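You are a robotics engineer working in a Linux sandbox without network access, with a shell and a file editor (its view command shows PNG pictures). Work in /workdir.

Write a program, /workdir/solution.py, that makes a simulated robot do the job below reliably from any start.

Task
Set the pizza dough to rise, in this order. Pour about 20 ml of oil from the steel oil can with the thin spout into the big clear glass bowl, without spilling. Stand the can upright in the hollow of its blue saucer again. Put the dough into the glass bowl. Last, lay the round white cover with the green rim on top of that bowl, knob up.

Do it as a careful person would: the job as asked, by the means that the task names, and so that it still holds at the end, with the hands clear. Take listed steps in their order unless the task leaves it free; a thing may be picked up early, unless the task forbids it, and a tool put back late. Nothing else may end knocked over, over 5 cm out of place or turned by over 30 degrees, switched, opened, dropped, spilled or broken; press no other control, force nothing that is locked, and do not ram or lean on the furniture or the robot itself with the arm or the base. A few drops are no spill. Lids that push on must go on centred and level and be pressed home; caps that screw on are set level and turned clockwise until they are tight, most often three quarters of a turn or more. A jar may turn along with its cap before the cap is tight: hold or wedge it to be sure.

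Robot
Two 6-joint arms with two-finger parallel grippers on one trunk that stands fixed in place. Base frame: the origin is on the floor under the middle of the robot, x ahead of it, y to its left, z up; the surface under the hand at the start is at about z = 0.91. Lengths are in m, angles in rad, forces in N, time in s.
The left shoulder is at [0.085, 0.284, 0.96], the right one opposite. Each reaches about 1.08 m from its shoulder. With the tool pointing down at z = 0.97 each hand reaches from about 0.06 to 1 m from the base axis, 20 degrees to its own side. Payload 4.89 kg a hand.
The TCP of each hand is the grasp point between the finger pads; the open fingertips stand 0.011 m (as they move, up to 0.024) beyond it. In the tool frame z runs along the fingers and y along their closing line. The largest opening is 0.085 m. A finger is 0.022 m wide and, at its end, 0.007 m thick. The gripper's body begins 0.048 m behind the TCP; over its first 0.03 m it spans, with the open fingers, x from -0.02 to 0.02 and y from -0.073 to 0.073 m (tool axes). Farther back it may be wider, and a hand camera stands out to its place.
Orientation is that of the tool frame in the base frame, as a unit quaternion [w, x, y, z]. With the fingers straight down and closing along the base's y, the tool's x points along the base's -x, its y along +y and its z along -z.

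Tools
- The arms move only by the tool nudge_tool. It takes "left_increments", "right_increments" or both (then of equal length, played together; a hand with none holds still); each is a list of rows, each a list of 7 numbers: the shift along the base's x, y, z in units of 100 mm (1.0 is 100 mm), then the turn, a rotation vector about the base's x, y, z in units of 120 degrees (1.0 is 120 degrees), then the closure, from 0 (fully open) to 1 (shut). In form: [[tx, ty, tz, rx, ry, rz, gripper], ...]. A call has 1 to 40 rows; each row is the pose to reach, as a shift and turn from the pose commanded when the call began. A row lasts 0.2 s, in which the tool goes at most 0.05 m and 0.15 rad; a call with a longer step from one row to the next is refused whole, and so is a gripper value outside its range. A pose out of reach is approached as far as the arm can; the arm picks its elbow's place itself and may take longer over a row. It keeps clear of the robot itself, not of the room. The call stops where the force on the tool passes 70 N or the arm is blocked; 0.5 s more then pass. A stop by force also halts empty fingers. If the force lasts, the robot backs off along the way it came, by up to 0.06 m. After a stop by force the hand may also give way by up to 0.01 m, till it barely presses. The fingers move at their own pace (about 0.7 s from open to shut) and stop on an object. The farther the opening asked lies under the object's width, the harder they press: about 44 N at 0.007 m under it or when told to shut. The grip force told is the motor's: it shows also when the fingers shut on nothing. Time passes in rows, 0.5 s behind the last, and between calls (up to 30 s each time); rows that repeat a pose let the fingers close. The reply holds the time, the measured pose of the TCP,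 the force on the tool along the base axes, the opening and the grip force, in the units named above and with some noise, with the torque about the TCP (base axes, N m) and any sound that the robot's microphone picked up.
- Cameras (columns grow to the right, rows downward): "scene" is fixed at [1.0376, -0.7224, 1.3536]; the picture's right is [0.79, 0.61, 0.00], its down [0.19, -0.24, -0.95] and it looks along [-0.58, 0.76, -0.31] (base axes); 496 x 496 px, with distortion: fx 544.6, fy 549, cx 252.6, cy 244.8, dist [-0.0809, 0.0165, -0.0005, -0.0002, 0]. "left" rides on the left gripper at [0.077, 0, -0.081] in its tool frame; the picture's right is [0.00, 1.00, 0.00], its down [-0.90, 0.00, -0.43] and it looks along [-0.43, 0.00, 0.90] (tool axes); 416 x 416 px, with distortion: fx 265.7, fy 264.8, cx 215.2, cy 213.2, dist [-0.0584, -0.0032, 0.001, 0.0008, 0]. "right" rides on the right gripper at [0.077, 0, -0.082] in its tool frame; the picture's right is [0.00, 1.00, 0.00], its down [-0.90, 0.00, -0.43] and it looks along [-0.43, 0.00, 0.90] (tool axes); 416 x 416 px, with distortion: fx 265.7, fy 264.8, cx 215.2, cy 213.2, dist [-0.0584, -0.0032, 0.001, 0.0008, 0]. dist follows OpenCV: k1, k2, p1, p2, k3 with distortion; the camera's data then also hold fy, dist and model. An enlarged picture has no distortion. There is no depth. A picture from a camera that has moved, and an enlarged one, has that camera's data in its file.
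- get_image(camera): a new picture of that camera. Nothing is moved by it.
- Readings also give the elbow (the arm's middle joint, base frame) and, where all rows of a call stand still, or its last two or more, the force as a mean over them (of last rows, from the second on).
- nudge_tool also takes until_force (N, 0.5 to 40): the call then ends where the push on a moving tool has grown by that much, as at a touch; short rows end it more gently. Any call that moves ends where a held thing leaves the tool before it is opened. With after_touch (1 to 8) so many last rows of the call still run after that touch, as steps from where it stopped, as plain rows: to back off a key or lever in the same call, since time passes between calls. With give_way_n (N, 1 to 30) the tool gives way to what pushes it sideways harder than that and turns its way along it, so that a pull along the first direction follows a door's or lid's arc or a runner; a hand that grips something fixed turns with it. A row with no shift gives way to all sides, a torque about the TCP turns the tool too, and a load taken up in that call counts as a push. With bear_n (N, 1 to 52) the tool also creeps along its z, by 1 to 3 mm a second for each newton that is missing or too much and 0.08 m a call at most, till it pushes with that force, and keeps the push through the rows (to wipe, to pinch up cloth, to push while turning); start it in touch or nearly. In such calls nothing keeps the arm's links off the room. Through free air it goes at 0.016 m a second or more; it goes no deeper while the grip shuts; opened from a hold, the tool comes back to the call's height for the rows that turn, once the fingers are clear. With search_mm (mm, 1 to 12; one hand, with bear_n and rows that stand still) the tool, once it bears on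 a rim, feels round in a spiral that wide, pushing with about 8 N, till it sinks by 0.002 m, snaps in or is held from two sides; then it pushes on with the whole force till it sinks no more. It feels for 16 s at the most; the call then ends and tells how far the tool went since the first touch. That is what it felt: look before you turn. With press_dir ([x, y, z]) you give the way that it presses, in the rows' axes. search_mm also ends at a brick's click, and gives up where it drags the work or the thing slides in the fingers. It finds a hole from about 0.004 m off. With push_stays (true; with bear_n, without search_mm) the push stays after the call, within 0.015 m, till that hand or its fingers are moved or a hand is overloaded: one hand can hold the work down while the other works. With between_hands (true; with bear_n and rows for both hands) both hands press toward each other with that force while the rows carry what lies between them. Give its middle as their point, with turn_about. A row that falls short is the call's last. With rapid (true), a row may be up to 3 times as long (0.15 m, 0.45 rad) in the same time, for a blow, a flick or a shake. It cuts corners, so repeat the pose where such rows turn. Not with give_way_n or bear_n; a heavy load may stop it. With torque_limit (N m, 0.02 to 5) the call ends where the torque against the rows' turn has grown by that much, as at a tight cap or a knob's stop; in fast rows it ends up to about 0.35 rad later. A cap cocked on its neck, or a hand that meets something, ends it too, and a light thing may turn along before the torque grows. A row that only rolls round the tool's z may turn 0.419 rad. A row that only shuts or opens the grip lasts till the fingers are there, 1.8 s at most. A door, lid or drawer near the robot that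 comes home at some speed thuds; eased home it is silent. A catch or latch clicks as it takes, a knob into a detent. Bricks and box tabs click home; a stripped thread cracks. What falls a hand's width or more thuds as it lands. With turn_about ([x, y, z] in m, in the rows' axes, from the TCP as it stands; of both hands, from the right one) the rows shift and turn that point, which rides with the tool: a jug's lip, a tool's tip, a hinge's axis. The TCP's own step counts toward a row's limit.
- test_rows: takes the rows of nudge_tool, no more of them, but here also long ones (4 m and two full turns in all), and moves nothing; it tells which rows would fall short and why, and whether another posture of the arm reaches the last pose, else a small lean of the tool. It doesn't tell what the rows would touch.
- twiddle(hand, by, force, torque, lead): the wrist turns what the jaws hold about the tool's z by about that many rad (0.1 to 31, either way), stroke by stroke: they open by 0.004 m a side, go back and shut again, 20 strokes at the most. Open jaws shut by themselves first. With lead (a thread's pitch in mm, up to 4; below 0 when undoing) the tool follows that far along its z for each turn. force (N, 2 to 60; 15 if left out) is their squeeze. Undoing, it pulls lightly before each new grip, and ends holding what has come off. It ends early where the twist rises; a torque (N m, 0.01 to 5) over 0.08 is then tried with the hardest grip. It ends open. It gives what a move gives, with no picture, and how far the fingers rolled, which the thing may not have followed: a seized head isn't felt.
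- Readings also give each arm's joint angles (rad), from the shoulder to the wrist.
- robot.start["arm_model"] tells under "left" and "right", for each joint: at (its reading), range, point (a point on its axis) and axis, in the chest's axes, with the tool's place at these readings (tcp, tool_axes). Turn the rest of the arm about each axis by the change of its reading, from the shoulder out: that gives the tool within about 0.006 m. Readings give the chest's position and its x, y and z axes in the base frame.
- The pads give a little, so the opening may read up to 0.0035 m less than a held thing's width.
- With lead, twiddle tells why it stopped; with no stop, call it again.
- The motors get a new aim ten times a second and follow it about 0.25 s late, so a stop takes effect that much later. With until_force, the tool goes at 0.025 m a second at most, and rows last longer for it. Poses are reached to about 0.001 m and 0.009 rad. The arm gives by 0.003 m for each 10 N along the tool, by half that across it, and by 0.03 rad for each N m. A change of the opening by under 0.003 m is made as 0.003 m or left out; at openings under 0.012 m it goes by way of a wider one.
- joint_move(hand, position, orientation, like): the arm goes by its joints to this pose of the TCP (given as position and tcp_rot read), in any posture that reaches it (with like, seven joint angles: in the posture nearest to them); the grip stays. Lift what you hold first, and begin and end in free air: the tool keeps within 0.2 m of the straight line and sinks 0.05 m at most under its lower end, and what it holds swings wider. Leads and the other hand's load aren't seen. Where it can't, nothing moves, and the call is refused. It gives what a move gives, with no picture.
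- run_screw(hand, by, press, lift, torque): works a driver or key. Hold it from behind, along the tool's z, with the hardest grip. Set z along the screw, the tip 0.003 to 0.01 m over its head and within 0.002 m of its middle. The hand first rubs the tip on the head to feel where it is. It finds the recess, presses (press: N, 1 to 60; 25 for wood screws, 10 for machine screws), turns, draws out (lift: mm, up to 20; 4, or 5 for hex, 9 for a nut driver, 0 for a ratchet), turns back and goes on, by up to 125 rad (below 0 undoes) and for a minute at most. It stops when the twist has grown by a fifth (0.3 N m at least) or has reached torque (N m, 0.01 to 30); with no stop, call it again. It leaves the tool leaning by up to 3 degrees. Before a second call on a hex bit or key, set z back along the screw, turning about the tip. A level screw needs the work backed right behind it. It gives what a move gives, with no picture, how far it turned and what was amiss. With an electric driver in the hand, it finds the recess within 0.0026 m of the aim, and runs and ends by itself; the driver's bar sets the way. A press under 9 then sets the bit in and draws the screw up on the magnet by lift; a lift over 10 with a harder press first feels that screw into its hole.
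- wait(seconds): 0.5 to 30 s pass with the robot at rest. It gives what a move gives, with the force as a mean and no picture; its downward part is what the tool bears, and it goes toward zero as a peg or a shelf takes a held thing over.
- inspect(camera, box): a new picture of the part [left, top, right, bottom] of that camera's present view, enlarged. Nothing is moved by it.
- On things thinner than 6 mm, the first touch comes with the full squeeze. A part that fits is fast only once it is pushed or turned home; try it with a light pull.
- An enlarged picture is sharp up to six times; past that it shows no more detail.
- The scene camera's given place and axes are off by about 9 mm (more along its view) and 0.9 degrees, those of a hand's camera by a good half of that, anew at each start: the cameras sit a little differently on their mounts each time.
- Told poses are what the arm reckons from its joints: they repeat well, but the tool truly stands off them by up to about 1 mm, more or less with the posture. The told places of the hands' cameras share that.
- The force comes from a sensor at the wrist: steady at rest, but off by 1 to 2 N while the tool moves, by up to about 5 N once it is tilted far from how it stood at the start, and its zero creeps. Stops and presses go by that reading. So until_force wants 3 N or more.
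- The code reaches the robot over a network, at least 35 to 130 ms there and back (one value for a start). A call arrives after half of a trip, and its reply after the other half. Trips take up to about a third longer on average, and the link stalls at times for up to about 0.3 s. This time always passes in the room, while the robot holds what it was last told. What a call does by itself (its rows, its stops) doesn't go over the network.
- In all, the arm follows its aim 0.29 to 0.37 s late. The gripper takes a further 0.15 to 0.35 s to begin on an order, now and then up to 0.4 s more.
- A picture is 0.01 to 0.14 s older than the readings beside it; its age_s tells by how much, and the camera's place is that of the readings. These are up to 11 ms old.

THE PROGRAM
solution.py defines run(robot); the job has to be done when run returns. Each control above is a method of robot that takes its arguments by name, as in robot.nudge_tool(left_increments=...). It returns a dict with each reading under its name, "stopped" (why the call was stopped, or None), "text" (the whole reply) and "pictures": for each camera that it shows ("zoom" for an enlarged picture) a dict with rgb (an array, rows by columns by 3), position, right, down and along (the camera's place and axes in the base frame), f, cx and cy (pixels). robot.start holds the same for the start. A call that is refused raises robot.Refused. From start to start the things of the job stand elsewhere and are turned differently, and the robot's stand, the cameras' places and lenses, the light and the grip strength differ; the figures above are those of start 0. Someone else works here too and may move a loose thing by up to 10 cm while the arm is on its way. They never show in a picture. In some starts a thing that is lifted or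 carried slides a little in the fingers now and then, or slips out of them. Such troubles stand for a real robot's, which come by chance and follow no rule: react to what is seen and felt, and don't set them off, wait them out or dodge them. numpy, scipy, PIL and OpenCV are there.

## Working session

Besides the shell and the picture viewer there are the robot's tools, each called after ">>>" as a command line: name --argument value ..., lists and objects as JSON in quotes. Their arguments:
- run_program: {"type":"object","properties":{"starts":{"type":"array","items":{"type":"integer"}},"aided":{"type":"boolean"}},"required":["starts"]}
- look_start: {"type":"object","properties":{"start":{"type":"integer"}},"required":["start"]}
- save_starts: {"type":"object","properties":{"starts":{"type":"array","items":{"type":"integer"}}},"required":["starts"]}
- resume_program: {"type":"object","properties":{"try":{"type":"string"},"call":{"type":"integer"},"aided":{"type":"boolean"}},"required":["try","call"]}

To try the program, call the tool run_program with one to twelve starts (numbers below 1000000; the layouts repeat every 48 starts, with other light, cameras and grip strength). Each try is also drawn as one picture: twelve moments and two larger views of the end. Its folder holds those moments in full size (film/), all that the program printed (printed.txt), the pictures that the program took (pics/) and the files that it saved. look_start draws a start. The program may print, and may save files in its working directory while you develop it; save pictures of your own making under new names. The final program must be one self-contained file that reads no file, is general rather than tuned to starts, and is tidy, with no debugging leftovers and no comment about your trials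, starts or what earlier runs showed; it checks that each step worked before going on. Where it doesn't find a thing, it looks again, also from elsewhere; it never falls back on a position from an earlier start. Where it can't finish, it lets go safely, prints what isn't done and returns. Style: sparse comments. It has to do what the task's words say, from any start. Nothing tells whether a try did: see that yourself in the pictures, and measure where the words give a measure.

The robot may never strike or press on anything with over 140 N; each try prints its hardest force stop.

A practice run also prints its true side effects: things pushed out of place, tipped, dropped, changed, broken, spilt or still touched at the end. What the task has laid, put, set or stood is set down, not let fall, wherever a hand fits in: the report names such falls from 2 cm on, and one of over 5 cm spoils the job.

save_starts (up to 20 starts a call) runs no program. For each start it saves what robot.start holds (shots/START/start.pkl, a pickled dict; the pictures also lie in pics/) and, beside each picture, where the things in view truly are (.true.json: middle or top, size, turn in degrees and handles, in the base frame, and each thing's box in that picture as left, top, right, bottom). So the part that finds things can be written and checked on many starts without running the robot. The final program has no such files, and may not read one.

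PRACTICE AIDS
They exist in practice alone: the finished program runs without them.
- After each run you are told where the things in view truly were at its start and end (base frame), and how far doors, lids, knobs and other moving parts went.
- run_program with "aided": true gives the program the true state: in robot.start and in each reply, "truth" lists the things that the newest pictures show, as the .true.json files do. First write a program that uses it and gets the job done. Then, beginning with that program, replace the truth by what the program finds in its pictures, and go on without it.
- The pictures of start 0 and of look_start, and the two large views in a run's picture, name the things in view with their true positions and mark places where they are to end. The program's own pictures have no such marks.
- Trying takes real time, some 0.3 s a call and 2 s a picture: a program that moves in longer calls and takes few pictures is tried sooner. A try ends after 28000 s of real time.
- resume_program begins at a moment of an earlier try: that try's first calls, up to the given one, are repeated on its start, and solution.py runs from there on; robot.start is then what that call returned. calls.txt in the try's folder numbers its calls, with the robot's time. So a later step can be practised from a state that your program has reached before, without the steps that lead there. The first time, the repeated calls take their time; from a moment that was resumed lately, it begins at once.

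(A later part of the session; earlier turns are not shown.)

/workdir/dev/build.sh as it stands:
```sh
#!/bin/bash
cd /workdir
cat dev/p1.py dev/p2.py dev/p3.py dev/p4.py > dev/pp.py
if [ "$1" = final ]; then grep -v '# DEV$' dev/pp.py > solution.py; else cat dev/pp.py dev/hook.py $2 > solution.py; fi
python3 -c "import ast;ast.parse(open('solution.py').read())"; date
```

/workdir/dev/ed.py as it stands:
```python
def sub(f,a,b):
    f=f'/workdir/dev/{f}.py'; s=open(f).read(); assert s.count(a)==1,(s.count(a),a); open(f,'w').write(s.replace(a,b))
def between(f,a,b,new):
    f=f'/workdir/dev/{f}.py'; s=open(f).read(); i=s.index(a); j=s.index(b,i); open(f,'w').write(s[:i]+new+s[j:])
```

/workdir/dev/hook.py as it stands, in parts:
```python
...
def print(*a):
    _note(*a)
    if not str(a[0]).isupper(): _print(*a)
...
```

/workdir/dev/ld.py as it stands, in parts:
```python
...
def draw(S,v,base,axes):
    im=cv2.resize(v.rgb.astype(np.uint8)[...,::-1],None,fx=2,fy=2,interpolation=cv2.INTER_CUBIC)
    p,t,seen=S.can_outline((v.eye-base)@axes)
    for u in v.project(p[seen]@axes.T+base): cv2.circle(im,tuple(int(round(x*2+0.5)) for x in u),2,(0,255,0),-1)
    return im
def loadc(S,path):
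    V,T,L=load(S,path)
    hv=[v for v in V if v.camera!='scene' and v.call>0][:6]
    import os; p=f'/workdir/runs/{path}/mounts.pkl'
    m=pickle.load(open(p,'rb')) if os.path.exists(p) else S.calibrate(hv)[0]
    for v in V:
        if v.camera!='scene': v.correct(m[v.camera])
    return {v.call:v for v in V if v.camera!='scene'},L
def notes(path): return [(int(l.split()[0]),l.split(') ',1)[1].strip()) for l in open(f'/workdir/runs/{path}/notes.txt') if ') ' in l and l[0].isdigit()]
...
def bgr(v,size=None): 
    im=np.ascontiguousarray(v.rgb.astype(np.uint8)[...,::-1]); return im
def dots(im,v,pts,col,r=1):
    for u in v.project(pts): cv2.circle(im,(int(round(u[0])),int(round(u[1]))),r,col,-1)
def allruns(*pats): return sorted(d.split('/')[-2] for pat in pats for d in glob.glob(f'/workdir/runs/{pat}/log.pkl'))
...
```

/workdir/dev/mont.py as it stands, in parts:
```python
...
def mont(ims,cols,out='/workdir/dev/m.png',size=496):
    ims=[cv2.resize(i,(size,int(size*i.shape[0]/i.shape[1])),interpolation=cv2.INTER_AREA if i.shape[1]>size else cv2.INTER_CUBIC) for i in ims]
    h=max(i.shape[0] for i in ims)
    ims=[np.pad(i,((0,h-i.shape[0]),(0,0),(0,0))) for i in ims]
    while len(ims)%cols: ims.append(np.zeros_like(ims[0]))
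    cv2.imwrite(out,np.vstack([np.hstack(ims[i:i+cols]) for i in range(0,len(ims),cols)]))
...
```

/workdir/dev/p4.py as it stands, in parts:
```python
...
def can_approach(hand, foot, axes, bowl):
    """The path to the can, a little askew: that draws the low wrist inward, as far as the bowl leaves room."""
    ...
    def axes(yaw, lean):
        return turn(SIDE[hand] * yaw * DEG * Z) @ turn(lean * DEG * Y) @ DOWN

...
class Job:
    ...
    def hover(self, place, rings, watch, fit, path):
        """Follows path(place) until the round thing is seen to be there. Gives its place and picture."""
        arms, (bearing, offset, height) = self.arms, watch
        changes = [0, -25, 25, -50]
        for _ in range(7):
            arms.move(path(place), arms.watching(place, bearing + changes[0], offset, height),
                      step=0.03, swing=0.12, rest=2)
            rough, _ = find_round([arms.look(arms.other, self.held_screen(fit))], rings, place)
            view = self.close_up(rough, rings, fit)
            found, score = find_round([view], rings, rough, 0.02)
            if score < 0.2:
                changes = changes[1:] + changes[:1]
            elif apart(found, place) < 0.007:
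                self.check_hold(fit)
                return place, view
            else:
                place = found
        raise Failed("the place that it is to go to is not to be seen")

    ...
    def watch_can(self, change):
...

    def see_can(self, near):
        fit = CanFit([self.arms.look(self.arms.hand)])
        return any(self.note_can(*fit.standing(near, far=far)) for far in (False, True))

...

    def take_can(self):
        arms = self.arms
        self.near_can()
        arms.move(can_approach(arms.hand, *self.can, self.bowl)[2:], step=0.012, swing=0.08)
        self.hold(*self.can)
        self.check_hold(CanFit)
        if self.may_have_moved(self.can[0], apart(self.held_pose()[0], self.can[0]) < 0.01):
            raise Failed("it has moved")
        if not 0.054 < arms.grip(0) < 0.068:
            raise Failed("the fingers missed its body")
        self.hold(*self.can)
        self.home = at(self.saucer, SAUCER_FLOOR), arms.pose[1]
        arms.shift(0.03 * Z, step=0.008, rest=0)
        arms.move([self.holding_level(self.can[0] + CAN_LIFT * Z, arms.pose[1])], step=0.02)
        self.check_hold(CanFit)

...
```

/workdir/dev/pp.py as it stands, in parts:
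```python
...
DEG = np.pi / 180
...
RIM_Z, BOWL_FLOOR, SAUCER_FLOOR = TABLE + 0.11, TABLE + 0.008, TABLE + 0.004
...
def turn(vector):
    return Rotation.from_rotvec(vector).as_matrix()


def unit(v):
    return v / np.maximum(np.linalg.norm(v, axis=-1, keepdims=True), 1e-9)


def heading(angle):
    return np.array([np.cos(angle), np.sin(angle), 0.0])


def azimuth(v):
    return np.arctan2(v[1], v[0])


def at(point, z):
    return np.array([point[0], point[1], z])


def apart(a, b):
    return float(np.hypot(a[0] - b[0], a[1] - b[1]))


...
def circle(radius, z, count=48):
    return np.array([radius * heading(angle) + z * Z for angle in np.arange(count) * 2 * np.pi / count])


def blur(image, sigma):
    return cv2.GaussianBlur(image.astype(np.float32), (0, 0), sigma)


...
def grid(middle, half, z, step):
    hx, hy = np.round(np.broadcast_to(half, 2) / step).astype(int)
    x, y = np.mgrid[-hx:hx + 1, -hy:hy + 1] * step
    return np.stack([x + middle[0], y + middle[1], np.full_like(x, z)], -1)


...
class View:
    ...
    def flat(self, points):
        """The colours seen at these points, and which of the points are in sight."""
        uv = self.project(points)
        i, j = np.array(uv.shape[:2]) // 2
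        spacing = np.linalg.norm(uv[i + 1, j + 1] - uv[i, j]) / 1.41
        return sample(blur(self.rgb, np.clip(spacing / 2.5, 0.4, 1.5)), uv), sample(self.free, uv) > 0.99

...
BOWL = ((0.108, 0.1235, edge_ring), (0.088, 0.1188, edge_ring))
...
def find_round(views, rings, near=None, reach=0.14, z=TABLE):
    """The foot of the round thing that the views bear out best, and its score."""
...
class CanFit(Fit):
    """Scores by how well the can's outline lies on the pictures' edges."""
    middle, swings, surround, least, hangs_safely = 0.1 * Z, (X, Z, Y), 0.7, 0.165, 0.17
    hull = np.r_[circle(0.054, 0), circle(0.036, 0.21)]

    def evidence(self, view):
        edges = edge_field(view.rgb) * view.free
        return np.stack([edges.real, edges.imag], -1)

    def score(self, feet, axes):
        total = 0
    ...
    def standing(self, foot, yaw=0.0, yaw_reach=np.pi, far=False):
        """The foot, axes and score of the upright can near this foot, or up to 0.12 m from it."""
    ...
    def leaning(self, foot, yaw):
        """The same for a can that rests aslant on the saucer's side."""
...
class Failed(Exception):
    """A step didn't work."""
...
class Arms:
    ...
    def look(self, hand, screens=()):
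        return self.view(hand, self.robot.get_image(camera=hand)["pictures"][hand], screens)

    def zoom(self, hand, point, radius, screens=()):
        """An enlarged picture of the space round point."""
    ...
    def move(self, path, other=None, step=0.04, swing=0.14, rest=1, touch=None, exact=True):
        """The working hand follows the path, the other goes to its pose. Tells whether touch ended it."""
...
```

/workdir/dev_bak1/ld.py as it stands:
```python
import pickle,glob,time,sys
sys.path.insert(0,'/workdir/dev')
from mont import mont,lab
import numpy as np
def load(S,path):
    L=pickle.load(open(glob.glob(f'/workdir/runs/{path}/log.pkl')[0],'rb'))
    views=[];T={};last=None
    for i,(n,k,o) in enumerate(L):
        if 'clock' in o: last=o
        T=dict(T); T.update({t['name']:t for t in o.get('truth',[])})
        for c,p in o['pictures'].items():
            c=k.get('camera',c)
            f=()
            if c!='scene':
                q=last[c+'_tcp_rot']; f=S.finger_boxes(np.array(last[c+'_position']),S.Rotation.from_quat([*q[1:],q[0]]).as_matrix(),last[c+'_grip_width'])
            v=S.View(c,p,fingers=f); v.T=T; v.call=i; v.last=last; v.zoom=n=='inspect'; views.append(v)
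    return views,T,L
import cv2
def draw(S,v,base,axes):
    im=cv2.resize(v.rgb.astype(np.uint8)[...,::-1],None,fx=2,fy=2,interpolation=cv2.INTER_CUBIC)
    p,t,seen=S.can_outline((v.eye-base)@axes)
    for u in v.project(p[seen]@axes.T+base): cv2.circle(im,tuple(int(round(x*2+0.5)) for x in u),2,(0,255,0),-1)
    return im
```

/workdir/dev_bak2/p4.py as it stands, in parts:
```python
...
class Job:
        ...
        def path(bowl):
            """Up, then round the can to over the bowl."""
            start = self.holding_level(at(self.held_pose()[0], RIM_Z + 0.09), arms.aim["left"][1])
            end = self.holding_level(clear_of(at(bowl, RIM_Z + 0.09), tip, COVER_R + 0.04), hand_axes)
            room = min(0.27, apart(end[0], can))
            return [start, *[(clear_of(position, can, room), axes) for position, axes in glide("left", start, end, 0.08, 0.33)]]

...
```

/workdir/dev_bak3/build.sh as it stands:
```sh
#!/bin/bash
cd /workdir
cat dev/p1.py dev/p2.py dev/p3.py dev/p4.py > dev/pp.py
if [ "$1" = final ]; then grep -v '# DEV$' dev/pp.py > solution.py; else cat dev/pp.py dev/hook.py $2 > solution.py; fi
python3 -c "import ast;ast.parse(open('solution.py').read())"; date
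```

>>> run_program --starts '[25,31,22,30]' --aided true

```text
start 25: the program ran to its end; ended at 188 s after 136 calls; force stops 0; side effects: none; picture: runs/020_start25/film.png
truly, at the start (base frame, m): steel oil can middle [0.637, -0.173, 0.998], turned 66.0 degrees; glass mixing bowl middle [0.558, 0.067, 0.965], turned 177.0 degrees; saucer top [0.635, -0.178, 0.914], turned 90.0 degrees; pizza dough middle [0.732, 0.371, 0.933]; round bowl cover middle [0.95, -0.382, 0.929], turned 171.0 degrees; glass bowl rim top [0.558, 0.067, 1.02], turned 177.0 degrees; oil can lid middle [0.635, -0.178, 1.094], turned to -0.0 degrees (shut 0.0, open 105.0); silicone basting brush middle [0.511, -0.155, 0.916], turned 50.0 degrees; brush bristles middle [0.567, -0.089, 0.916], turned to 1.7 degrees (shut -60.0, open 60.0); blue saucer middle [0.635, -0.178, 0.92], turned 90.0 degrees; steel mixer bowl middle [0.461, -0.444, 0.994], turned 98.0 degrees
truly, at the end (base frame, m): steel oil can middle [0.637, -0.173, 0.999], turned 73.0 degrees; glass mixing bowl middle [0.558, 0.067, 0.965], turned 177.0 degrees; pizza dough middle [0.556, 0.066, 0.953]; round bowl cover middle [0.558, 0.067, 1.039], turned 159.0 degrees; glass bowl rim top [0.558, 0.067, 1.02], turned 177.0 degrees; oil can lid middle [0.635, -0.178, 1.095], turned to -0.0 degrees (shut 0.0, open 105.0); brush bristles middle [0.567, -0.089, 0.916], turned to 1.7 degrees (shut -60.0, open 60.0); silicone basting brush middle [0.511, -0.155, 0.916], turned 50.0 degrees; blue saucer middle [0.635, -0.178, 0.92], turned 90.0 degrees
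truly, parts that move: oil can lid turns from 0 (shut) to 105 (open) degrees: -0 at the start, -0 to -0 on the way, -0 at the end; brush bristles turns from -60 (shut) to 60 (open) degrees: 1.7 at the start, 1.7 to 1.7 on the way, 1.7 at the end; island left drawer slides from 0 (shut) to 420 (open) mm: 0 at the start, 0 to 0 on the way, 0 at the end; island middle top drawer slides from 0 (shut) to 420 (open) mm: 0 at the start, 0 to 0 on the way, 0 at the end
About 20 ml of oil are in the bowl.
The dough is set to rise.

start 31: the program ran to its end; ended at 186 s after 136 calls; force stops 0; side effects: none; picture: runs/020_start31/film.png
truly, at the start (base frame, m): steel oil can middle [0.637, -0.173, 0.998], turned 66.0 degrees; glass mixing bowl middle [0.761, 0.11, 0.965], turned -4.0 degrees; pizza dough middle [0.732, 0.371, 0.933]; round bowl cover middle [0.837, -0.43, 0.929], turned 86.0 degrees; glass bowl rim top [0.761, 0.11, 1.02], turned -4.0 degrees; oil can lid middle [0.635, -0.178, 1.094], turned to -0.0 degrees (shut 0.0, open 105.0); silicone basting brush middle [0.511, -0.155, 0.916], turned 50.0 degrees; steel mixer bowl middle [0.461, -0.444, 0.994], turned 98.0 degrees; brush bristles middle [0.567, -0.089, 0.916], turned to 1.7 degrees (shut -60.0, open 60.0); blue saucer middle [0.635, -0.178, 0.92], turned 90.0 degrees
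truly, at the end (base frame, m): steel oil can middle [0.638, -0.173, 0.998], turned 73.0 degrees; glass mixing bowl middle [0.761, 0.11, 0.965], turned -4.0 degrees; saucer top [0.636, -0.179, 0.914], turned 90.0 degrees; pizza dough middle [0.765, 0.112, 0.95]; round bowl cover middle [0.762, 0.11, 1.039], turned 176.0 degrees; glass bowl rim top [0.761, 0.11, 1.02], turned -4.0 degrees; oil can lid middle [0.637, -0.178, 1.094], turned to -0.0 degrees (shut 0.0, open 105.0); brush bristles middle [0.567, -0.089, 0.916], turned to 1.7 degrees (shut -60.0, open 60.0); blue saucer middle [0.636, -0.179, 0.92], turned 90.0 degrees; silicone basting brush middle [0.511, -0.155, 0.916], turned 50.0 degrees
truly, parts that move: oil can lid turns from 0 (shut) to 105 (open) degrees: -0 at the start, -0 to -0 on the way, -0 at the end; brush bristles turns from -60 (shut) to 60 (open) degrees: 1.7 at the start, 1.7 to 1.7 on the way, 1.7 at the end; island left drawer slides from 0 (shut) to 420 (open) mm: 0 at the start, 0 to 0 on the way, 0 at the end; island middle top drawer slides from 0 (shut) to 420 (open) mm: 0 at the start, 0 to 0 on the way, 0 at the end
About 19 ml of oil are in the bowl.
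The dough is set to rise.

start 22: the program ran to its end; ended at 196 s after 158 calls; force stops 0; side effects: none; picture: runs/020_start22/film.png
truly, at the start (base frame, m): steel oil can middle [0.713, 0.323, 0.998], turned -114.0 degrees; glass mixing bowl middle [0.659, 0.043, 0.965], turned 64.0 degrees; saucer top [0.715, 0.328, 0.914], turned -90.0 degrees; pizza dough middle [0.618, -0.221, 0.933]; round bowl cover middle [0.403, 0.613, 0.929], turned 176.0 degrees; glass bowl rim top [0.659, 0.043, 1.02], turned 64.0 degrees; oil can lid middle [0.715, 0.328, 1.094], turned to -0.0 degrees (shut 0.0, open 105.0)
truly, at the end (base frame, m): steel oil can middle [0.713, 0.323, 0.999], turned -118.0 degrees; glass mixing bowl middle [0.659, 0.043, 0.965], turned 64.0 degrees; round bowl cover middle [0.659, 0.042, 1.039], turned 113.0 degrees; glass bowl rim top [0.659, 0.043, 1.02], turned 64.0 degrees; oil can lid middle [0.715, 0.328, 1.094], turned to -0.0 degrees (shut 0.0, open 105.0); brush bristles middle [0.783, 0.239, 0.916], turned to 1.7 degrees (shut -60.0, open 60.0); silicone basting brush middle [0.84, 0.305, 0.916], turned -131.0 degrees; blue saucer middle [0.715, 0.328, 0.92], turned -90.0 degrees
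truly, parts that move: oil can lid turns from 0 (shut) to 105 (open) degrees: -0 at the start, -0 to -0 on the way, -0 at the end; brush bristles turns from -60 (shut) to 60 (open) degrees: 1.7 at the start, 1.7 to 1.7 on the way, 1.7 at the end
About 20 ml of oil are in the bowl.
Trouble with the cover: stopped in row 5 (left hand): the held thing left the tool; the commanded pose is now the measured one
The dough is set to rise.

start 30: the program ran to its end; ended at 172 s after 139 calls; force stops 0; side effects: none; picture: runs/020_start30/film.png
truly, at the start (base frame, m): steel oil can middle [0.663, 0.273, 0.998], turned -114.0 degrees; glass mixing bowl middle [0.369, -0.084, 0.965], turned -176.0 degrees; pizza dough middle [0.568, -0.271, 0.933]; round bowl cover middle [0.386, 0.325, 0.929], turned 162.0 degrees; glass bowl rim top [0.369, -0.084, 1.02], turned -176.0 degrees; oil can lid middle [0.665, 0.278, 1.094], turned to -0.0 degrees (shut 0.0, open 105.0); blue saucer middle [0.665, 0.278, 0.92], turned -90.0 degrees; brush bristles middle [0.733, 0.189, 0.916], turned to 1.7 degrees (shut -60.0, open 60.0); silicone basting brush middle [0.789, 0.255, 0.916], turned -130.0 degrees
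truly, at the end (base frame, m): steel oil can middle [0.663, 0.273, 0.998], turned -118.0 degrees; glass mixing bowl middle [0.369, -0.084, 0.965], turned -176.0 degrees; saucer top [0.665, 0.278, 0.914], turned -90.0 degrees; round bowl cover middle [0.363, -0.077, 1.039], turned 105.0 degrees; glass bowl rim top [0.369, -0.084, 1.02], turned -176.0 degrees
truly, parts that move: oil can lid turns from 0 (shut) to 105 (open) degrees: -0 at the start, -0 to -0 on the way, -0 at the end; brush bristles turns from -60 (shut) to 60 (open) degrees: 1.7 at the start, 1.7 to 1.7 on the way, 1.7 at the end
About 21 ml of oil are in the bowl.
The dough is set to rise.
```

View /workdir/runs/020_start25/film.png

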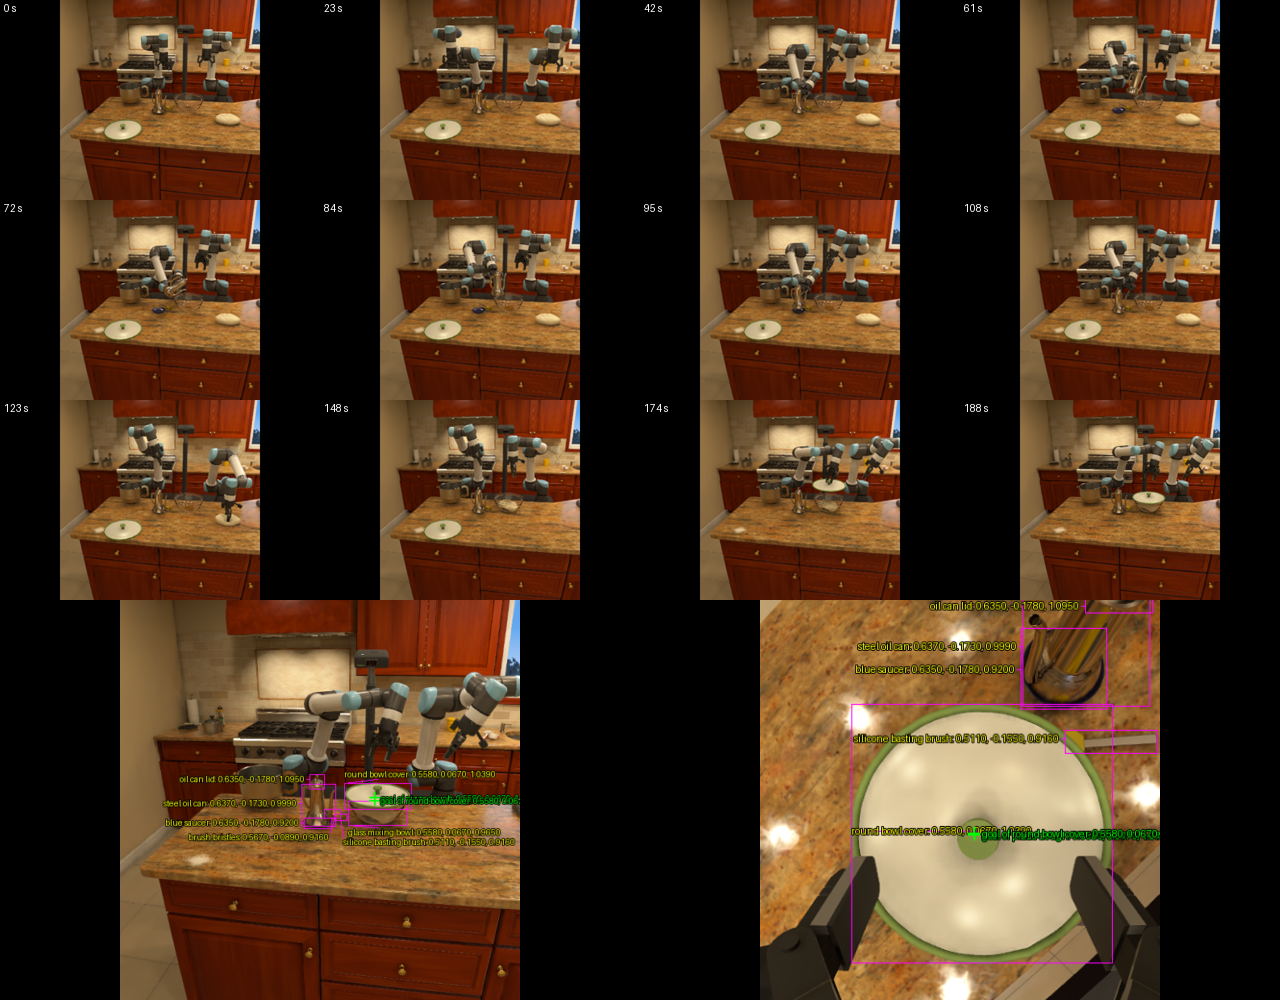

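```bash
cd /workdir; grep -v POUR runs/020_start25/notes.txt | cut -c1-120; echo; tail -22 runs/020_start30/notes.txt | cut -c1-120; grep FINAL runs/020*/notes.txt
```

```text
8 8.8 (17) find_round BOWL [0.558, 0.067, 0.91] 0.298
8 8.8 (19) find_round SAUCER [0.634, -0.177, 0.91] 0.313
8 8.8 (21) find_round COVER [0.952, -0.382, 0.91] 0.342
8 8.8 (23) find_round COVER [0.766, -0.358, 1.02] 0.071
8 8.8 (24) find_round [0.947, -0.369, 0.91] 0.284
8 8.8 (24) find_round [0.936, -0.342, 0.925] 0.202
8 8.8 (25) find_round [0.925, -0.309, 0.94] 0.172
8 8.8 (25) find_round [0.916, -0.28, 0.955] 0.165
8 8.8 (26) find_round [0.903, -0.257, 0.97] 0.203
8 8.8 (26) find_round [0.888, -0.266, 0.985] 0.131
8 8.8 (27) find_round [0.584, 0.606, 1.0] 0.133
8 8.8 (27) find_round [0.579, 0.587, 1.015] 0.125
8 8.8 (28) find_round [0.861, -0.129, 1.03] 0.136
8 8.8 (28) find_dough [0.7279, 0.3701, 0.935] 1.543
11 23.3 (45) find_round BOWL [0.558, 0.067, 0.91] 0.306
11 23.3 (46) find_round SAUCER [0.634, -0.178, 0.91] 0.333
11 23.3 (47) find_round COVER [0.953, -0.382, 0.91] 0.490
11 23.3 (49) find_round COVER [0.867, -0.377, 1.02] 0.156
11 23.3 (49) find_dough [0.7286, 0.3691, 0.935] 1.517
13 34.5 (60) standing [0.6336, -0.1774, 0.914] yaw 66.0 tilt 0.0 0.187
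15 39.0 (65) standing [0.6332, -0.177, 0.914] yaw 66.0 tilt 0.0 0.302
18 41.7 (72) loose [0.6336, -0.1766, 0.914] yaw 65.4 tilt 0.6 0.267
23 50.1 (87) loose [0.6327, -0.1773, 1.0765] yaw 70.8 tilt 0.8 0.288
25 55.4 (97) find_round BOWL [0.56, 0.065, 0.91] 0.317
26 55.4 (99) find_round BOWL [0.56, 0.065, 0.91] 0.348
28 55.4 (103) loose [0.6206, -0.0245, 1.0706] yaw 125.7 tilt 0.2 0.293
31 59.5 (111) find_round BOWL [0.557, 0.068, 0.91] 0.325
33 60.7 (115) find_round BOWL [0.557, 0.068, 0.91] 0.324
35 61.9 (119) find_round BOWL [0.557, 0.068, 0.91] 0.319
37 63.2 (124) find_round BOWL [0.557, 0.068, 0.91] 0.325
39 64.3 (128) find_round BOWL [0.557, 0.068, 0.91] 0.326
41 65.5 (131) find_round BOWL [0.557, 0.068, 0.91] 0.317
43 66.6 (136) find_round BOWL [0.557, 0.068, 0.91] 0.324
45 67.7 (140) find_round BOWL [0.557, 0.068, 0.91] 0.325
47 68.9 (143) find_round BOWL [0.557, 0.068, 0.91] 0.325
49 70.0 (147) find_round BOWL [0.557, 0.068, 0.91] 0.325
51 71.1 (153) find_round BOWL [0.557, 0.068, 0.91] 0.326
53 72.2 (159) find_round BOWL [0.557, 0.068, 0.91] 0.319
55 73.3 (166) find_round BOWL [0.557, 0.068, 0.91] 0.327
57 74.5 (173) find_round BOWL [0.557, 0.068, 0.91] 0.326
59 75.6 (180) find_round BOWL [0.557, 0.068, 0.91] 0.326
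61 76.7 (188) find_round BOWL [0.557, 0.068, 0.91] 0.326
63 77.8 (197) find_round BOWL [0.557, 0.068, 0.91] 0.325
65 78.9 (205) find_round BOWL [0.557, 0.068, 0.91] 0.325
67 82.2 (219) FINAL 20.442 20.355
68 84.5 (225) About 20 ml of oil are in the bowl.
70 84.5 (230) loose [0.6183, -0.0231, 1.069] yaw 127.0 tilt 1.1 0.287
72 89.9 (244) find_round SAUCER [0.634, -0.178, 0.91] 0.461
73 89.9 (245) find_round SAUCER [0.635, -0.178, 0.91] 0.448
75 89.9 (249) loose [0.6332, -0.177, 1.0731] yaw 73.2 tilt 1.3 0.286
77 95.2 (259) find_round SAUCER [0.634, -0.171, 0.91] 0.371
77 95.2 (259) find_round SAUCER [0.633, -0.17, 0.91] 0.351
79 95.2 (264) loose [0.6345, -0.178, 0.9518] yaw 71.5 tilt 0.2 0.266
81 102.5 (273) STOP stopped in row 13 (right hand): the force on the tool changed by as much as was asked; the
83 102.5 (278) loose [0.6331, -0.1784, 0.9148] yaw 71.5 tilt 0.4 0.240
87 110.9 (290) standing [0.6354, -0.178, 0.914] yaw 72.0 tilt 0.0 0.249
89 115.9 (298) find_dough [0.7304, 0.3687, 0.935] 1.557
92 119.3 (303) find_dough [0.7308, 0.3669, 0.935] 1.580
94 121.1 (309) find_dough [0.7313, 0.3661, 0.935] 1.579
98 129.8 (332) DOUGH 0.019 -7.790
102 135.1 (350) find_round BOWL [0.557, 0.068, 0.91] 0.326
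104 139.9 (374) STOP stopped in row 8 (left hand): the force on the tool changed by as much as was asked; the c
110 148.1 (403) find_round BOWL [0.558, 0.066, 0.91] 0.292
111 148.1 (405) find_dough [0.5542, 0.066, 0.953] 1.245
113 153.1 (411) loose [0.95, -0.382, 0.907] yaw 0.0 tilt 0.0 0.874
118 161.0 (422) loose [0.9491, -0.3832, 0.9411] yaw 0.0 tilt 3.1 0.526
121 164.5 (428) find_round BOWL [0.555, 0.067, 0.91] 0.260
122 164.5 (430) find_round BOWL [0.557, 0.066, 0.91] 0.293
123 164.5 (431) loose [0.9526, -0.3822, 1.0562] yaw 0.1 tilt 0.8 0.537
126 176.2 (452) find_round BOWL [0.559, 0.07, 0.91] 0.302
126 176.2 (452) find_round BOWL [0.558, 0.068, 0.91] 0.294
128 176.2 (455) loose [0.5568, 0.0636, 1.0588] yaw -15.2 tilt 4.0 0.653
130 182.5 (463) STOP stopped in row 14 (right hand): the force on the tool changed by as much as was asked; the
132 182.5 (466) loose [0.5579, 0.0654, 1.0191] yaw -15.3 tilt 0.2 0.649
136 188.2 (488) find_round COVER [0.558, 0.066, 1.02] 0.724
136 188.2 (488) The dough is set to rise.
136 188.2 (488) END

93 106.1 (291) find_dough [0.569, -0.2674, 0.935] 1.585
95 108.0 (295) find_dough [0.5684, -0.2654, 0.935] 1.589
99 118.4 (322) DOUGH 0.014 -7.830
103 123.2 (338) find_round BOWL [0.368, -0.083, 0.91] 0.344
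105 128.0 (360) STOP stopped in row 8 (right hand): the force on the tool changed by as much as was asked; the 
111 136.2 (386) find_round BOWL [0.368, -0.083, 0.91] 0.318
112 136.2 (387) find_dough [0.3676, -0.0793, 0.953] 2.237
114 140.2 (392) loose [0.388, 0.326, 0.9094] yaw 0.0 tilt 0.0 0.879
119 148.1 (403) loose [0.3881, 0.3252, 0.9444] yaw -0.0 tilt 2.9 0.386
122 152.7 (412) find_round BOWL [0.365, -0.078, 0.91] 0.295
123 152.7 (414) find_round BOWL [0.362, -0.077, 0.91] 0.317
125 154.5 (417) find_round BOWL [0.365, -0.076, 0.91] 0.290
126 154.5 (418) find_round BOWL [0.363, -0.076, 0.91] 0.325
127 154.5 (420) loose [0.3614, 0.2032, 1.0587] yaw -0.4 tilt 0.4 0.406
129 159.9 (427) find_round BOWL [0.367, -0.083, 0.91] 0.312
129 159.9 (427) find_round BOWL [0.369, -0.084, 0.91] 0.339
131 159.9 (430) loose [0.3604, -0.0766, 1.0594] yaw -60.1 tilt 3.0 0.547
133 165.8 (439) STOP stopped in row 12 (left hand): the force on the tool changed by as much as was asked; the 
135 165.8 (442) loose [0.362, -0.0772, 1.022] yaw -60.0 tilt 0.4 0.560
139 171.7 (461) find_round COVER [0.363, -0.077, 1.02] 0.728
139 171.7 (461) The dough is set to rise.
139 171.7 (461) END
runs/020_start22/notes.txt:72 65.6 (212) FINAL 20.148 20.291
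runs/020_start25/notes.txt:67 82.2 (219) FINAL 20.442 20.355
runs/020_start30/notes.txt:68 68.6 (205) FINAL 20.588 20.710
runs/020_start31/notes.txt:67 82.9 (231) FINAL 19.289 19.846
```

```bash
cd /workdir/dev; cat mont.py; grep standing ../runs/020*/notes.txt | cut -c1-130; cat > e18.py <<'E'
from ld import *
import pp as S
V,L=loadc(S,'020_start25'); v=V[13]
ims=[cv2.resize(draw(S,v,np.array([0.6336,-0.1774,0.914]),S.turn(66*S.DEG*S.Z)),(600,600))]
V,L=loadc(S,'020_start30')
for c,p in((126,[0.363,-0.076,0.91]),(126,[0.369,-0.084,0.91]),(126,None)):
    v=V[c]; im=bgr(v)
    if p:
        for h,r,_ in S.BOWL: dots(im,v,np.array(p)+S.circle(r,h,60),(0,255,0))
    ims.append(cv2.resize(im,(600,600)))
print(v.eye,v.rgb.shape)
for p in ([0.363,-0.076,0.91],[0.369,-0.084,0.91]): print(S.find_round([v],S.BOWL,np.array(p),0.002),[S.find_round([v],[r],np.array(p),0.002)[1] for r in S.BOWL])
cv2.imwrite('m.png',np.vstack([np.hstack(ims[:2]),np.hstack(ims[2:])]))
E
python3 e18.py
```

```text
import sys,cv2,numpy as np,glob
def mont(ims,cols,out='/workdir/dev/m.png',size=496):
    ims=[cv2.resize(i,(size,int(size*i.shape[0]/i.shape[1])),interpolation=cv2.INTER_AREA if i.shape[1]>size else cv2.INTER_CUBIC) for i in ims]
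    h=max(i.shape[0] for i in ims)
    ims=[np.pad(i,((0,h-i.shape[0]),(0,0),(0,0))) for i in ims]
    while len(ims)%cols: ims.append(np.zeros_like(ims[0]))
    cv2.imwrite(out,np.vstack([np.hstack(ims[i:i+cols]) for i in range(0,len(ims),cols)]))
def lab(im,t):
    im=np.ascontiguousarray(im); cv2.putText(im,t,(3,14),0,0.5,(0,0,0),3); cv2.putText(im,t,(3,14),0,0.5,(255,255,255),1); return im
if __name__=='__main__':
    cols=int(sys.argv[1]); size=int(sys.argv[2])
    mont([lab(cv2.imread(f),f.split('/')[-1]) for f in sys.argv[3:]],cols,size=size)
../runs/020_start22/notes.txt:10 18.0 (31) standing [0.7164, 0.3276, 0.914] yaw -115.0 tilt 0.0 0.240
../runs/020_start22/notes.txt:12 21.2 (35) standing [0.7176, 0.327, 0.914] yaw -112.0 tilt 0.0 0.276
../runs/020_start22/notes.txt:92 92.6 (283) standing [0.717, 0.3284, 0.914] yaw -120.0 tilt 0.0 0.245
../runs/020_start25/notes.txt:13 34.5 (60) standing [0.6336, -0.1774, 0.914] yaw 66.0 tilt 0.0 0.187
../runs/020_start25/notes.txt:15 39.0 (65) standing [0.6332, -0.177, 0.914] yaw 66.0 tilt 0.0 0.302
../runs/020_start25/notes.txt:87 110.9 (290) standing [0.6354, -0.178, 0.914] yaw 72.0 tilt 0.0 0.249
../runs/020_start30/notes.txt:10 18.1 (33) standing [0.6646, 0.2806, 0.914] yaw -114.0 tilt 0.0 0.257
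../runs/020_start30/notes.txt:12 21.5 (38) standing [0.6652, 0.28, 0.914] yaw -113.0 tilt 0.0 0.302
../runs/020_start30/notes.txt:88 99.0 (282) standing [0.666, 0.2794, 0.914] yaw -119.0 tilt 0.0 0.250
../runs/020_start31/notes.txt:13 36.9 (68) standing [0.6346, -0.1774, 0.914] yaw 66.0 tilt 0.0 0.197
../runs/020_start31/notes.txt:15 41.3 (72) standing [0.6334, -0.1774, 0.914] yaw 67.0 tilt 0.0 0.303
../runs/020_start31/notes.txt:87 110.9 (296) standing [0.6376, -0.1786, 0.914] yaw 72.0 tilt 0.0 0.267
[ 0.55179542 -0.40665758  1.27307842] (416, 416, 3)
(array([ 0.363, -0.076,  0.91 ]), 0.32517051696777344) [0.3305853307247162, 0.34963473677635193]
(array([ 0.368, -0.083,  0.91 ]), 0.27931898832321167) [0.34064534306526184, 0.2247837334871292]
```

View /workdir/dev/m.png

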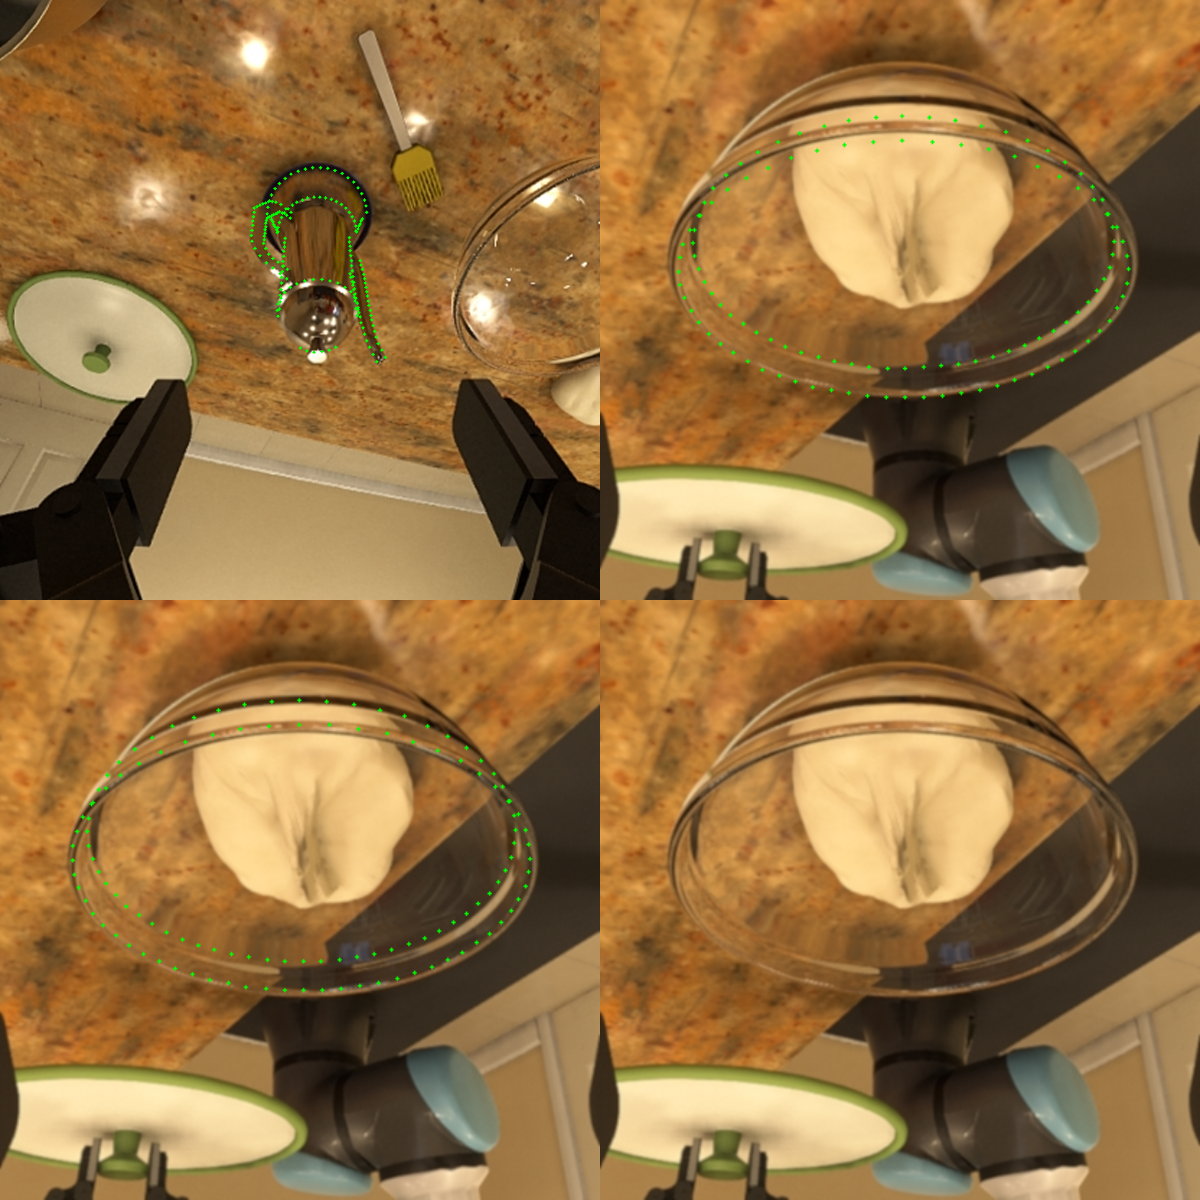

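```bash
cd /workdir/dev; cat > evs3.py <<'E'
import os; os.environ['OMP_NUM_THREADS']='1'; os.environ['OPENBLAS_NUM_THREADS']='1'
from ld import *
import pp as S
cv2.setNumThreads(1)
from multiprocessing import Pool
def one(r):
    V,L=loadc(S,r); NN=notes(r); N=[(c,t) for c,t in NN if t.startswith('standing')]; out=[]
    if len(N)!=3: return None
    rng=np.random.default_rng(len(L))
    c2=[c for c,t in NN if t.startswith('loose')][0]
    c=N[0][0]; fit=S.CanFit([V[c],V[c2]]); tr=S.at(V[c].T['oil can lid']['centre'],0.914)
    f,ax,s=fit.standing(tr); out+=[*((f-tr)[:2]*1000),s]
    out+=[fit.standing(tr+S.heading(rng.uniform(0,6.3))*rng.uniform(0.03,0.08))[2]]
    out+=[fit.standing(tr+S.heading(rng.uniform(0,6.3))*0.2,far=True)[2]]
    d=[c for c,t in NN if t.startswith('DOUGH')][-1]
    c=[c for c,t in NN if t.startswith('find_round BOWL') and c>d and V[c].zoom][0]; v=V[c]
    tr=S.at(v.T['glass mixing bowl']['centre'],0.91); f,s=S.find_round([v],S.BOWL,tr,0.02)
    out+=[999,S.apart(f,tr)*1000,s,S.find_round([v],S.BOWL,tr,0.002)[1]/s]+[max(S.find_round([v],S.BOWL,tr+d*S.heading(a),0.002)[1]/s for a in np.arange(0,6.28,0.52)) for d in (0.012,0.02)]
    return r,out
with Pool(2) as P:
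    for x in P.imap(one,allruns('016_*','018_*','020_*')):
        if x: print(x[0],np.round(x[1],2).tolist())
E
time python3 evs3.py
```

```text
016_start113 [0.8, 1.2, 0.2, 0.07, 0.09, 999.0, 3.61, 0.31, 0.97, 0.82, 0.61]
016_start114 [0.8, 0.0, 0.19, 0.07, 0.08, 999.0, 4.0, 0.29, 0.98, 0.81, 0.62]
016_start115 [0.0, -1.8, 0.2, 0.06, 0.13, 999.0, 4.0, 0.3, 0.94, 0.76, 0.6]
016_start147 [0.0, 2.0, 0.21, 0.06, 0.12, 999.0, 4.12, 0.3, 0.98, 0.73, 0.52]
016_start149 [0.6, 0.6, 0.21, 0.07, 0.1, 999.0, 3.0, 0.28, 0.98, 0.77, 0.57]
016_start150 [1.4, 2.0, 0.21, 0.05, 0.09, 999.0, 3.16, 0.3, 1.0, 0.69, 0.53]
016_start153 [0.8, 0.0, 0.21, 0.07, 0.1, 999.0, 5.39, 0.3, 0.88, 0.77, 0.58]
016_start154 [0.0, 1.4, 0.22, 0.07, 0.08, 999.0, 3.16, 0.3, 0.96, 0.76, 0.57]
016_start156 [0.8, 0.6, 0.2, 0.07, 0.09, 999.0, 2.24, 0.32, 0.99, 0.7, 0.48]
016_start157 [0.6, 2.0, 0.21, 0.06, 0.08, 999.0, 5.83, 0.32, 0.94, 0.87, 0.64]
016_start158 [0.8, 0.0, 0.22, 0.06, 0.08, 999.0, 2.83, 0.27, 0.99, 0.73, 0.49]
016_start159 [0.0, 2.0, 0.21, 0.07, 0.08, 999.0, 3.16, 0.29, 0.96, 0.73, 0.53]
018_start24 [0.0, -1.2, 0.19, 0.07, 0.1, 999.0, 0.0, 0.31, 1.0, 0.67, 0.41]
018_start27 [-0.6, -0.6, 0.21, 0.07, 0.1, 999.0, 3.16, 0.3, 0.99, 0.7, 0.53]
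018_start29 [0.0, 0.0, 0.2, 0.07, 0.06, 999.0, 1.41, 0.31, 1.0, 0.59, 0.45]
018_start30 [0.0, 2.0, 0.22, 0.05, 0.09, 999.0, 10.63, 0.32, 0.86, 0.99, 0.65]
020_start22 [0.8, -0.6, 0.21, 0.07, 0.07, 999.0, 3.16, 0.31, 0.97, 0.64, 0.45]
020_start25 [-0.4, 1.8, 0.18, 0.04, 0.09, 999.0, 1.41, 0.29, 1.0, 0.72, 0.61]
020_start30 [0.0, 2.6, 0.22, 0.08, 0.09, 999.0, 9.9, 0.32, 0.87, 0.98, 0.66]
020_start31 [1.4, 0.6, 0.19, 0.04, 0.11, 999.0, 4.47, 0.31, 0.94, 0.82, 0.71]
real	1m12.070s
user	2m14.279s
sys	0m8.539s
```

```bash
cd /workdir/dev; python3 - <<'E'
from ed import *
sub('p2','0.7, 0.165, 0.17','0.7, 0.15, 0.17')
between('p4','    def see_can(self, near):','    def take_can(self):','''    def see_can(self, near, may_lean=False):
        arms = self.arms
        fit = CanFit([arms.look(arms.hand), arms.zoom(arms.other, near + CanFit.middle, 0.19)])
        return (any(self.note_can(*fit.standing(near, far=far)) for far in (False, True))
                or (may_lean and self.note_can(*fit.leaning(near, azimuth(self.can[1][:, 0])))))

    def note_can(self, foot, axes, score):
        if score > CanFit.least:
            self.can = foot, axes
        return score > CanFit.least

    def can_is_home(self):
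        return self.see_can(at(self.saucer, SAUCER_FLOOR)) and apart(self.can[0], self.saucer) < 0.008

    def near_can(self):
        """Finds the can and brings the open hand close to it."""
        arms = self.arms
        for change in (0, 0, 30, -30):
            aimed = self.watch_can(change)
            if not self.see_can(aimed, may_lean=self.can is not None) or apart(self.can[0], aimed) > 0.04:
                continue
            (foot, axes), path = self.can, can_approach(arms.hand, *self.can, self.bowl)
            arms.move(path[:3], step=0.03, rest=2)
            fit, leans = CanFit([arms.look(arms.hand)]), axes[2, 2] < np.cos(2 * DEG)
            if leans or self.note_can(*fit.standing(foot, azimuth(axes[:, 0]), 24 * DEG)):
                return
            arms.move(path[1::-1], step=0.03, rest=0)
        raise Failed("it is not to be seen standing")

''')
sub('p4','elif apart(found, place) < 0.007:','elif apart(found, place) < 0.007 or find_round([view], rings, place, 0.002)[1] > 0.8 * score:')
E
cat ed.py; ./build.sh; grep -n -A3 "def take_can" p4.py; grep -i -E "dough" ../runs/018_start29/notes.txt | cut -c1-120
```

```text
def sub(f,a,b):
    f=f'/workdir/dev/{f}.py'; s=open(f).read(); assert s.count(a)==1,(s.count(a),a); open(f,'w').write(s.replace(a,b))
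def between(f,a,b,new):
    f=f'/workdir/dev/{f}.py'; s=open(f).read(); i=s.index(a); j=s.index(b,i); open(f,'w').write(s[:i]+new+s[j:])
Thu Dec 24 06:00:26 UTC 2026
353:    def take_can(self):
354-        arms = self.arms
355-        self.near_can()
356-        arms.move(can_approach(arms.hand, *self.can, self.bowl)[2:], step=0.012, swing=0.08)
8 8.7 (31) find_dough [0.5684, -0.27, 0.935] 1.567
83 92.7 (357) find_dough [0.5689, -0.269, 0.935] 1.557
86 96.1 (364) find_dough [0.5689, -0.2667, 0.935] 1.581
88 97.9 (371) find_dough None
88 97.9 (371) Trouble with the dough: it has moved
99 113.9 (414) find_dough [0.5693, -0.2694, 0.935] 1.538
101 122.2 (428) find_dough [0.5686, -0.2689, 0.935] 1.562
104 125.5 (434) find_dough [0.5685, -0.2671, 0.935] 1.573
106 127.4 (441) find_dough None
110 136.4 (488) DOUGH 0.014 -8.740
123 154.3 (602) find_dough [0.5459, 0.0082, 0.953] 2.095
148 193.6 (703) The dough is set to rise.
```

```bash
cd /workdir/dev; cat > e19.py <<'E'
from ld import *
import pp as S
from pp import *
V,L=loadc(S,'018_start29'); ims=[]
for c in (86,88):
    view=V[c]; points=grid((0.569,-0.269),0.26,0.935,0.002)
    rgb, seen = view.flat(points); seen &= unit(view.eye - points)[..., 2] > 0.5
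    r, g, b = np.moveaxis(np.log(blur(rgb, 1) + 8), -1, 0)
    low, high = np.percentile((b - r)[seen], (20, 95)); print(low,high)
    pale = b - r > low + np.clip(0.6 * (high - low), 0.22, 0.32)
    ims+=[bgr(view),(rgb*seen[...,None]).astype(np.uint8)[...,::-1],np.dstack([pale&seen,seen,pale&seen]).astype(np.uint8)*200]
mont(ims,3,size=330)
E
python3 e19.py
```

```text
-1.0107851028442383 -0.32999956607818604
-0.5181998252868651 -0.3451423883438111
```

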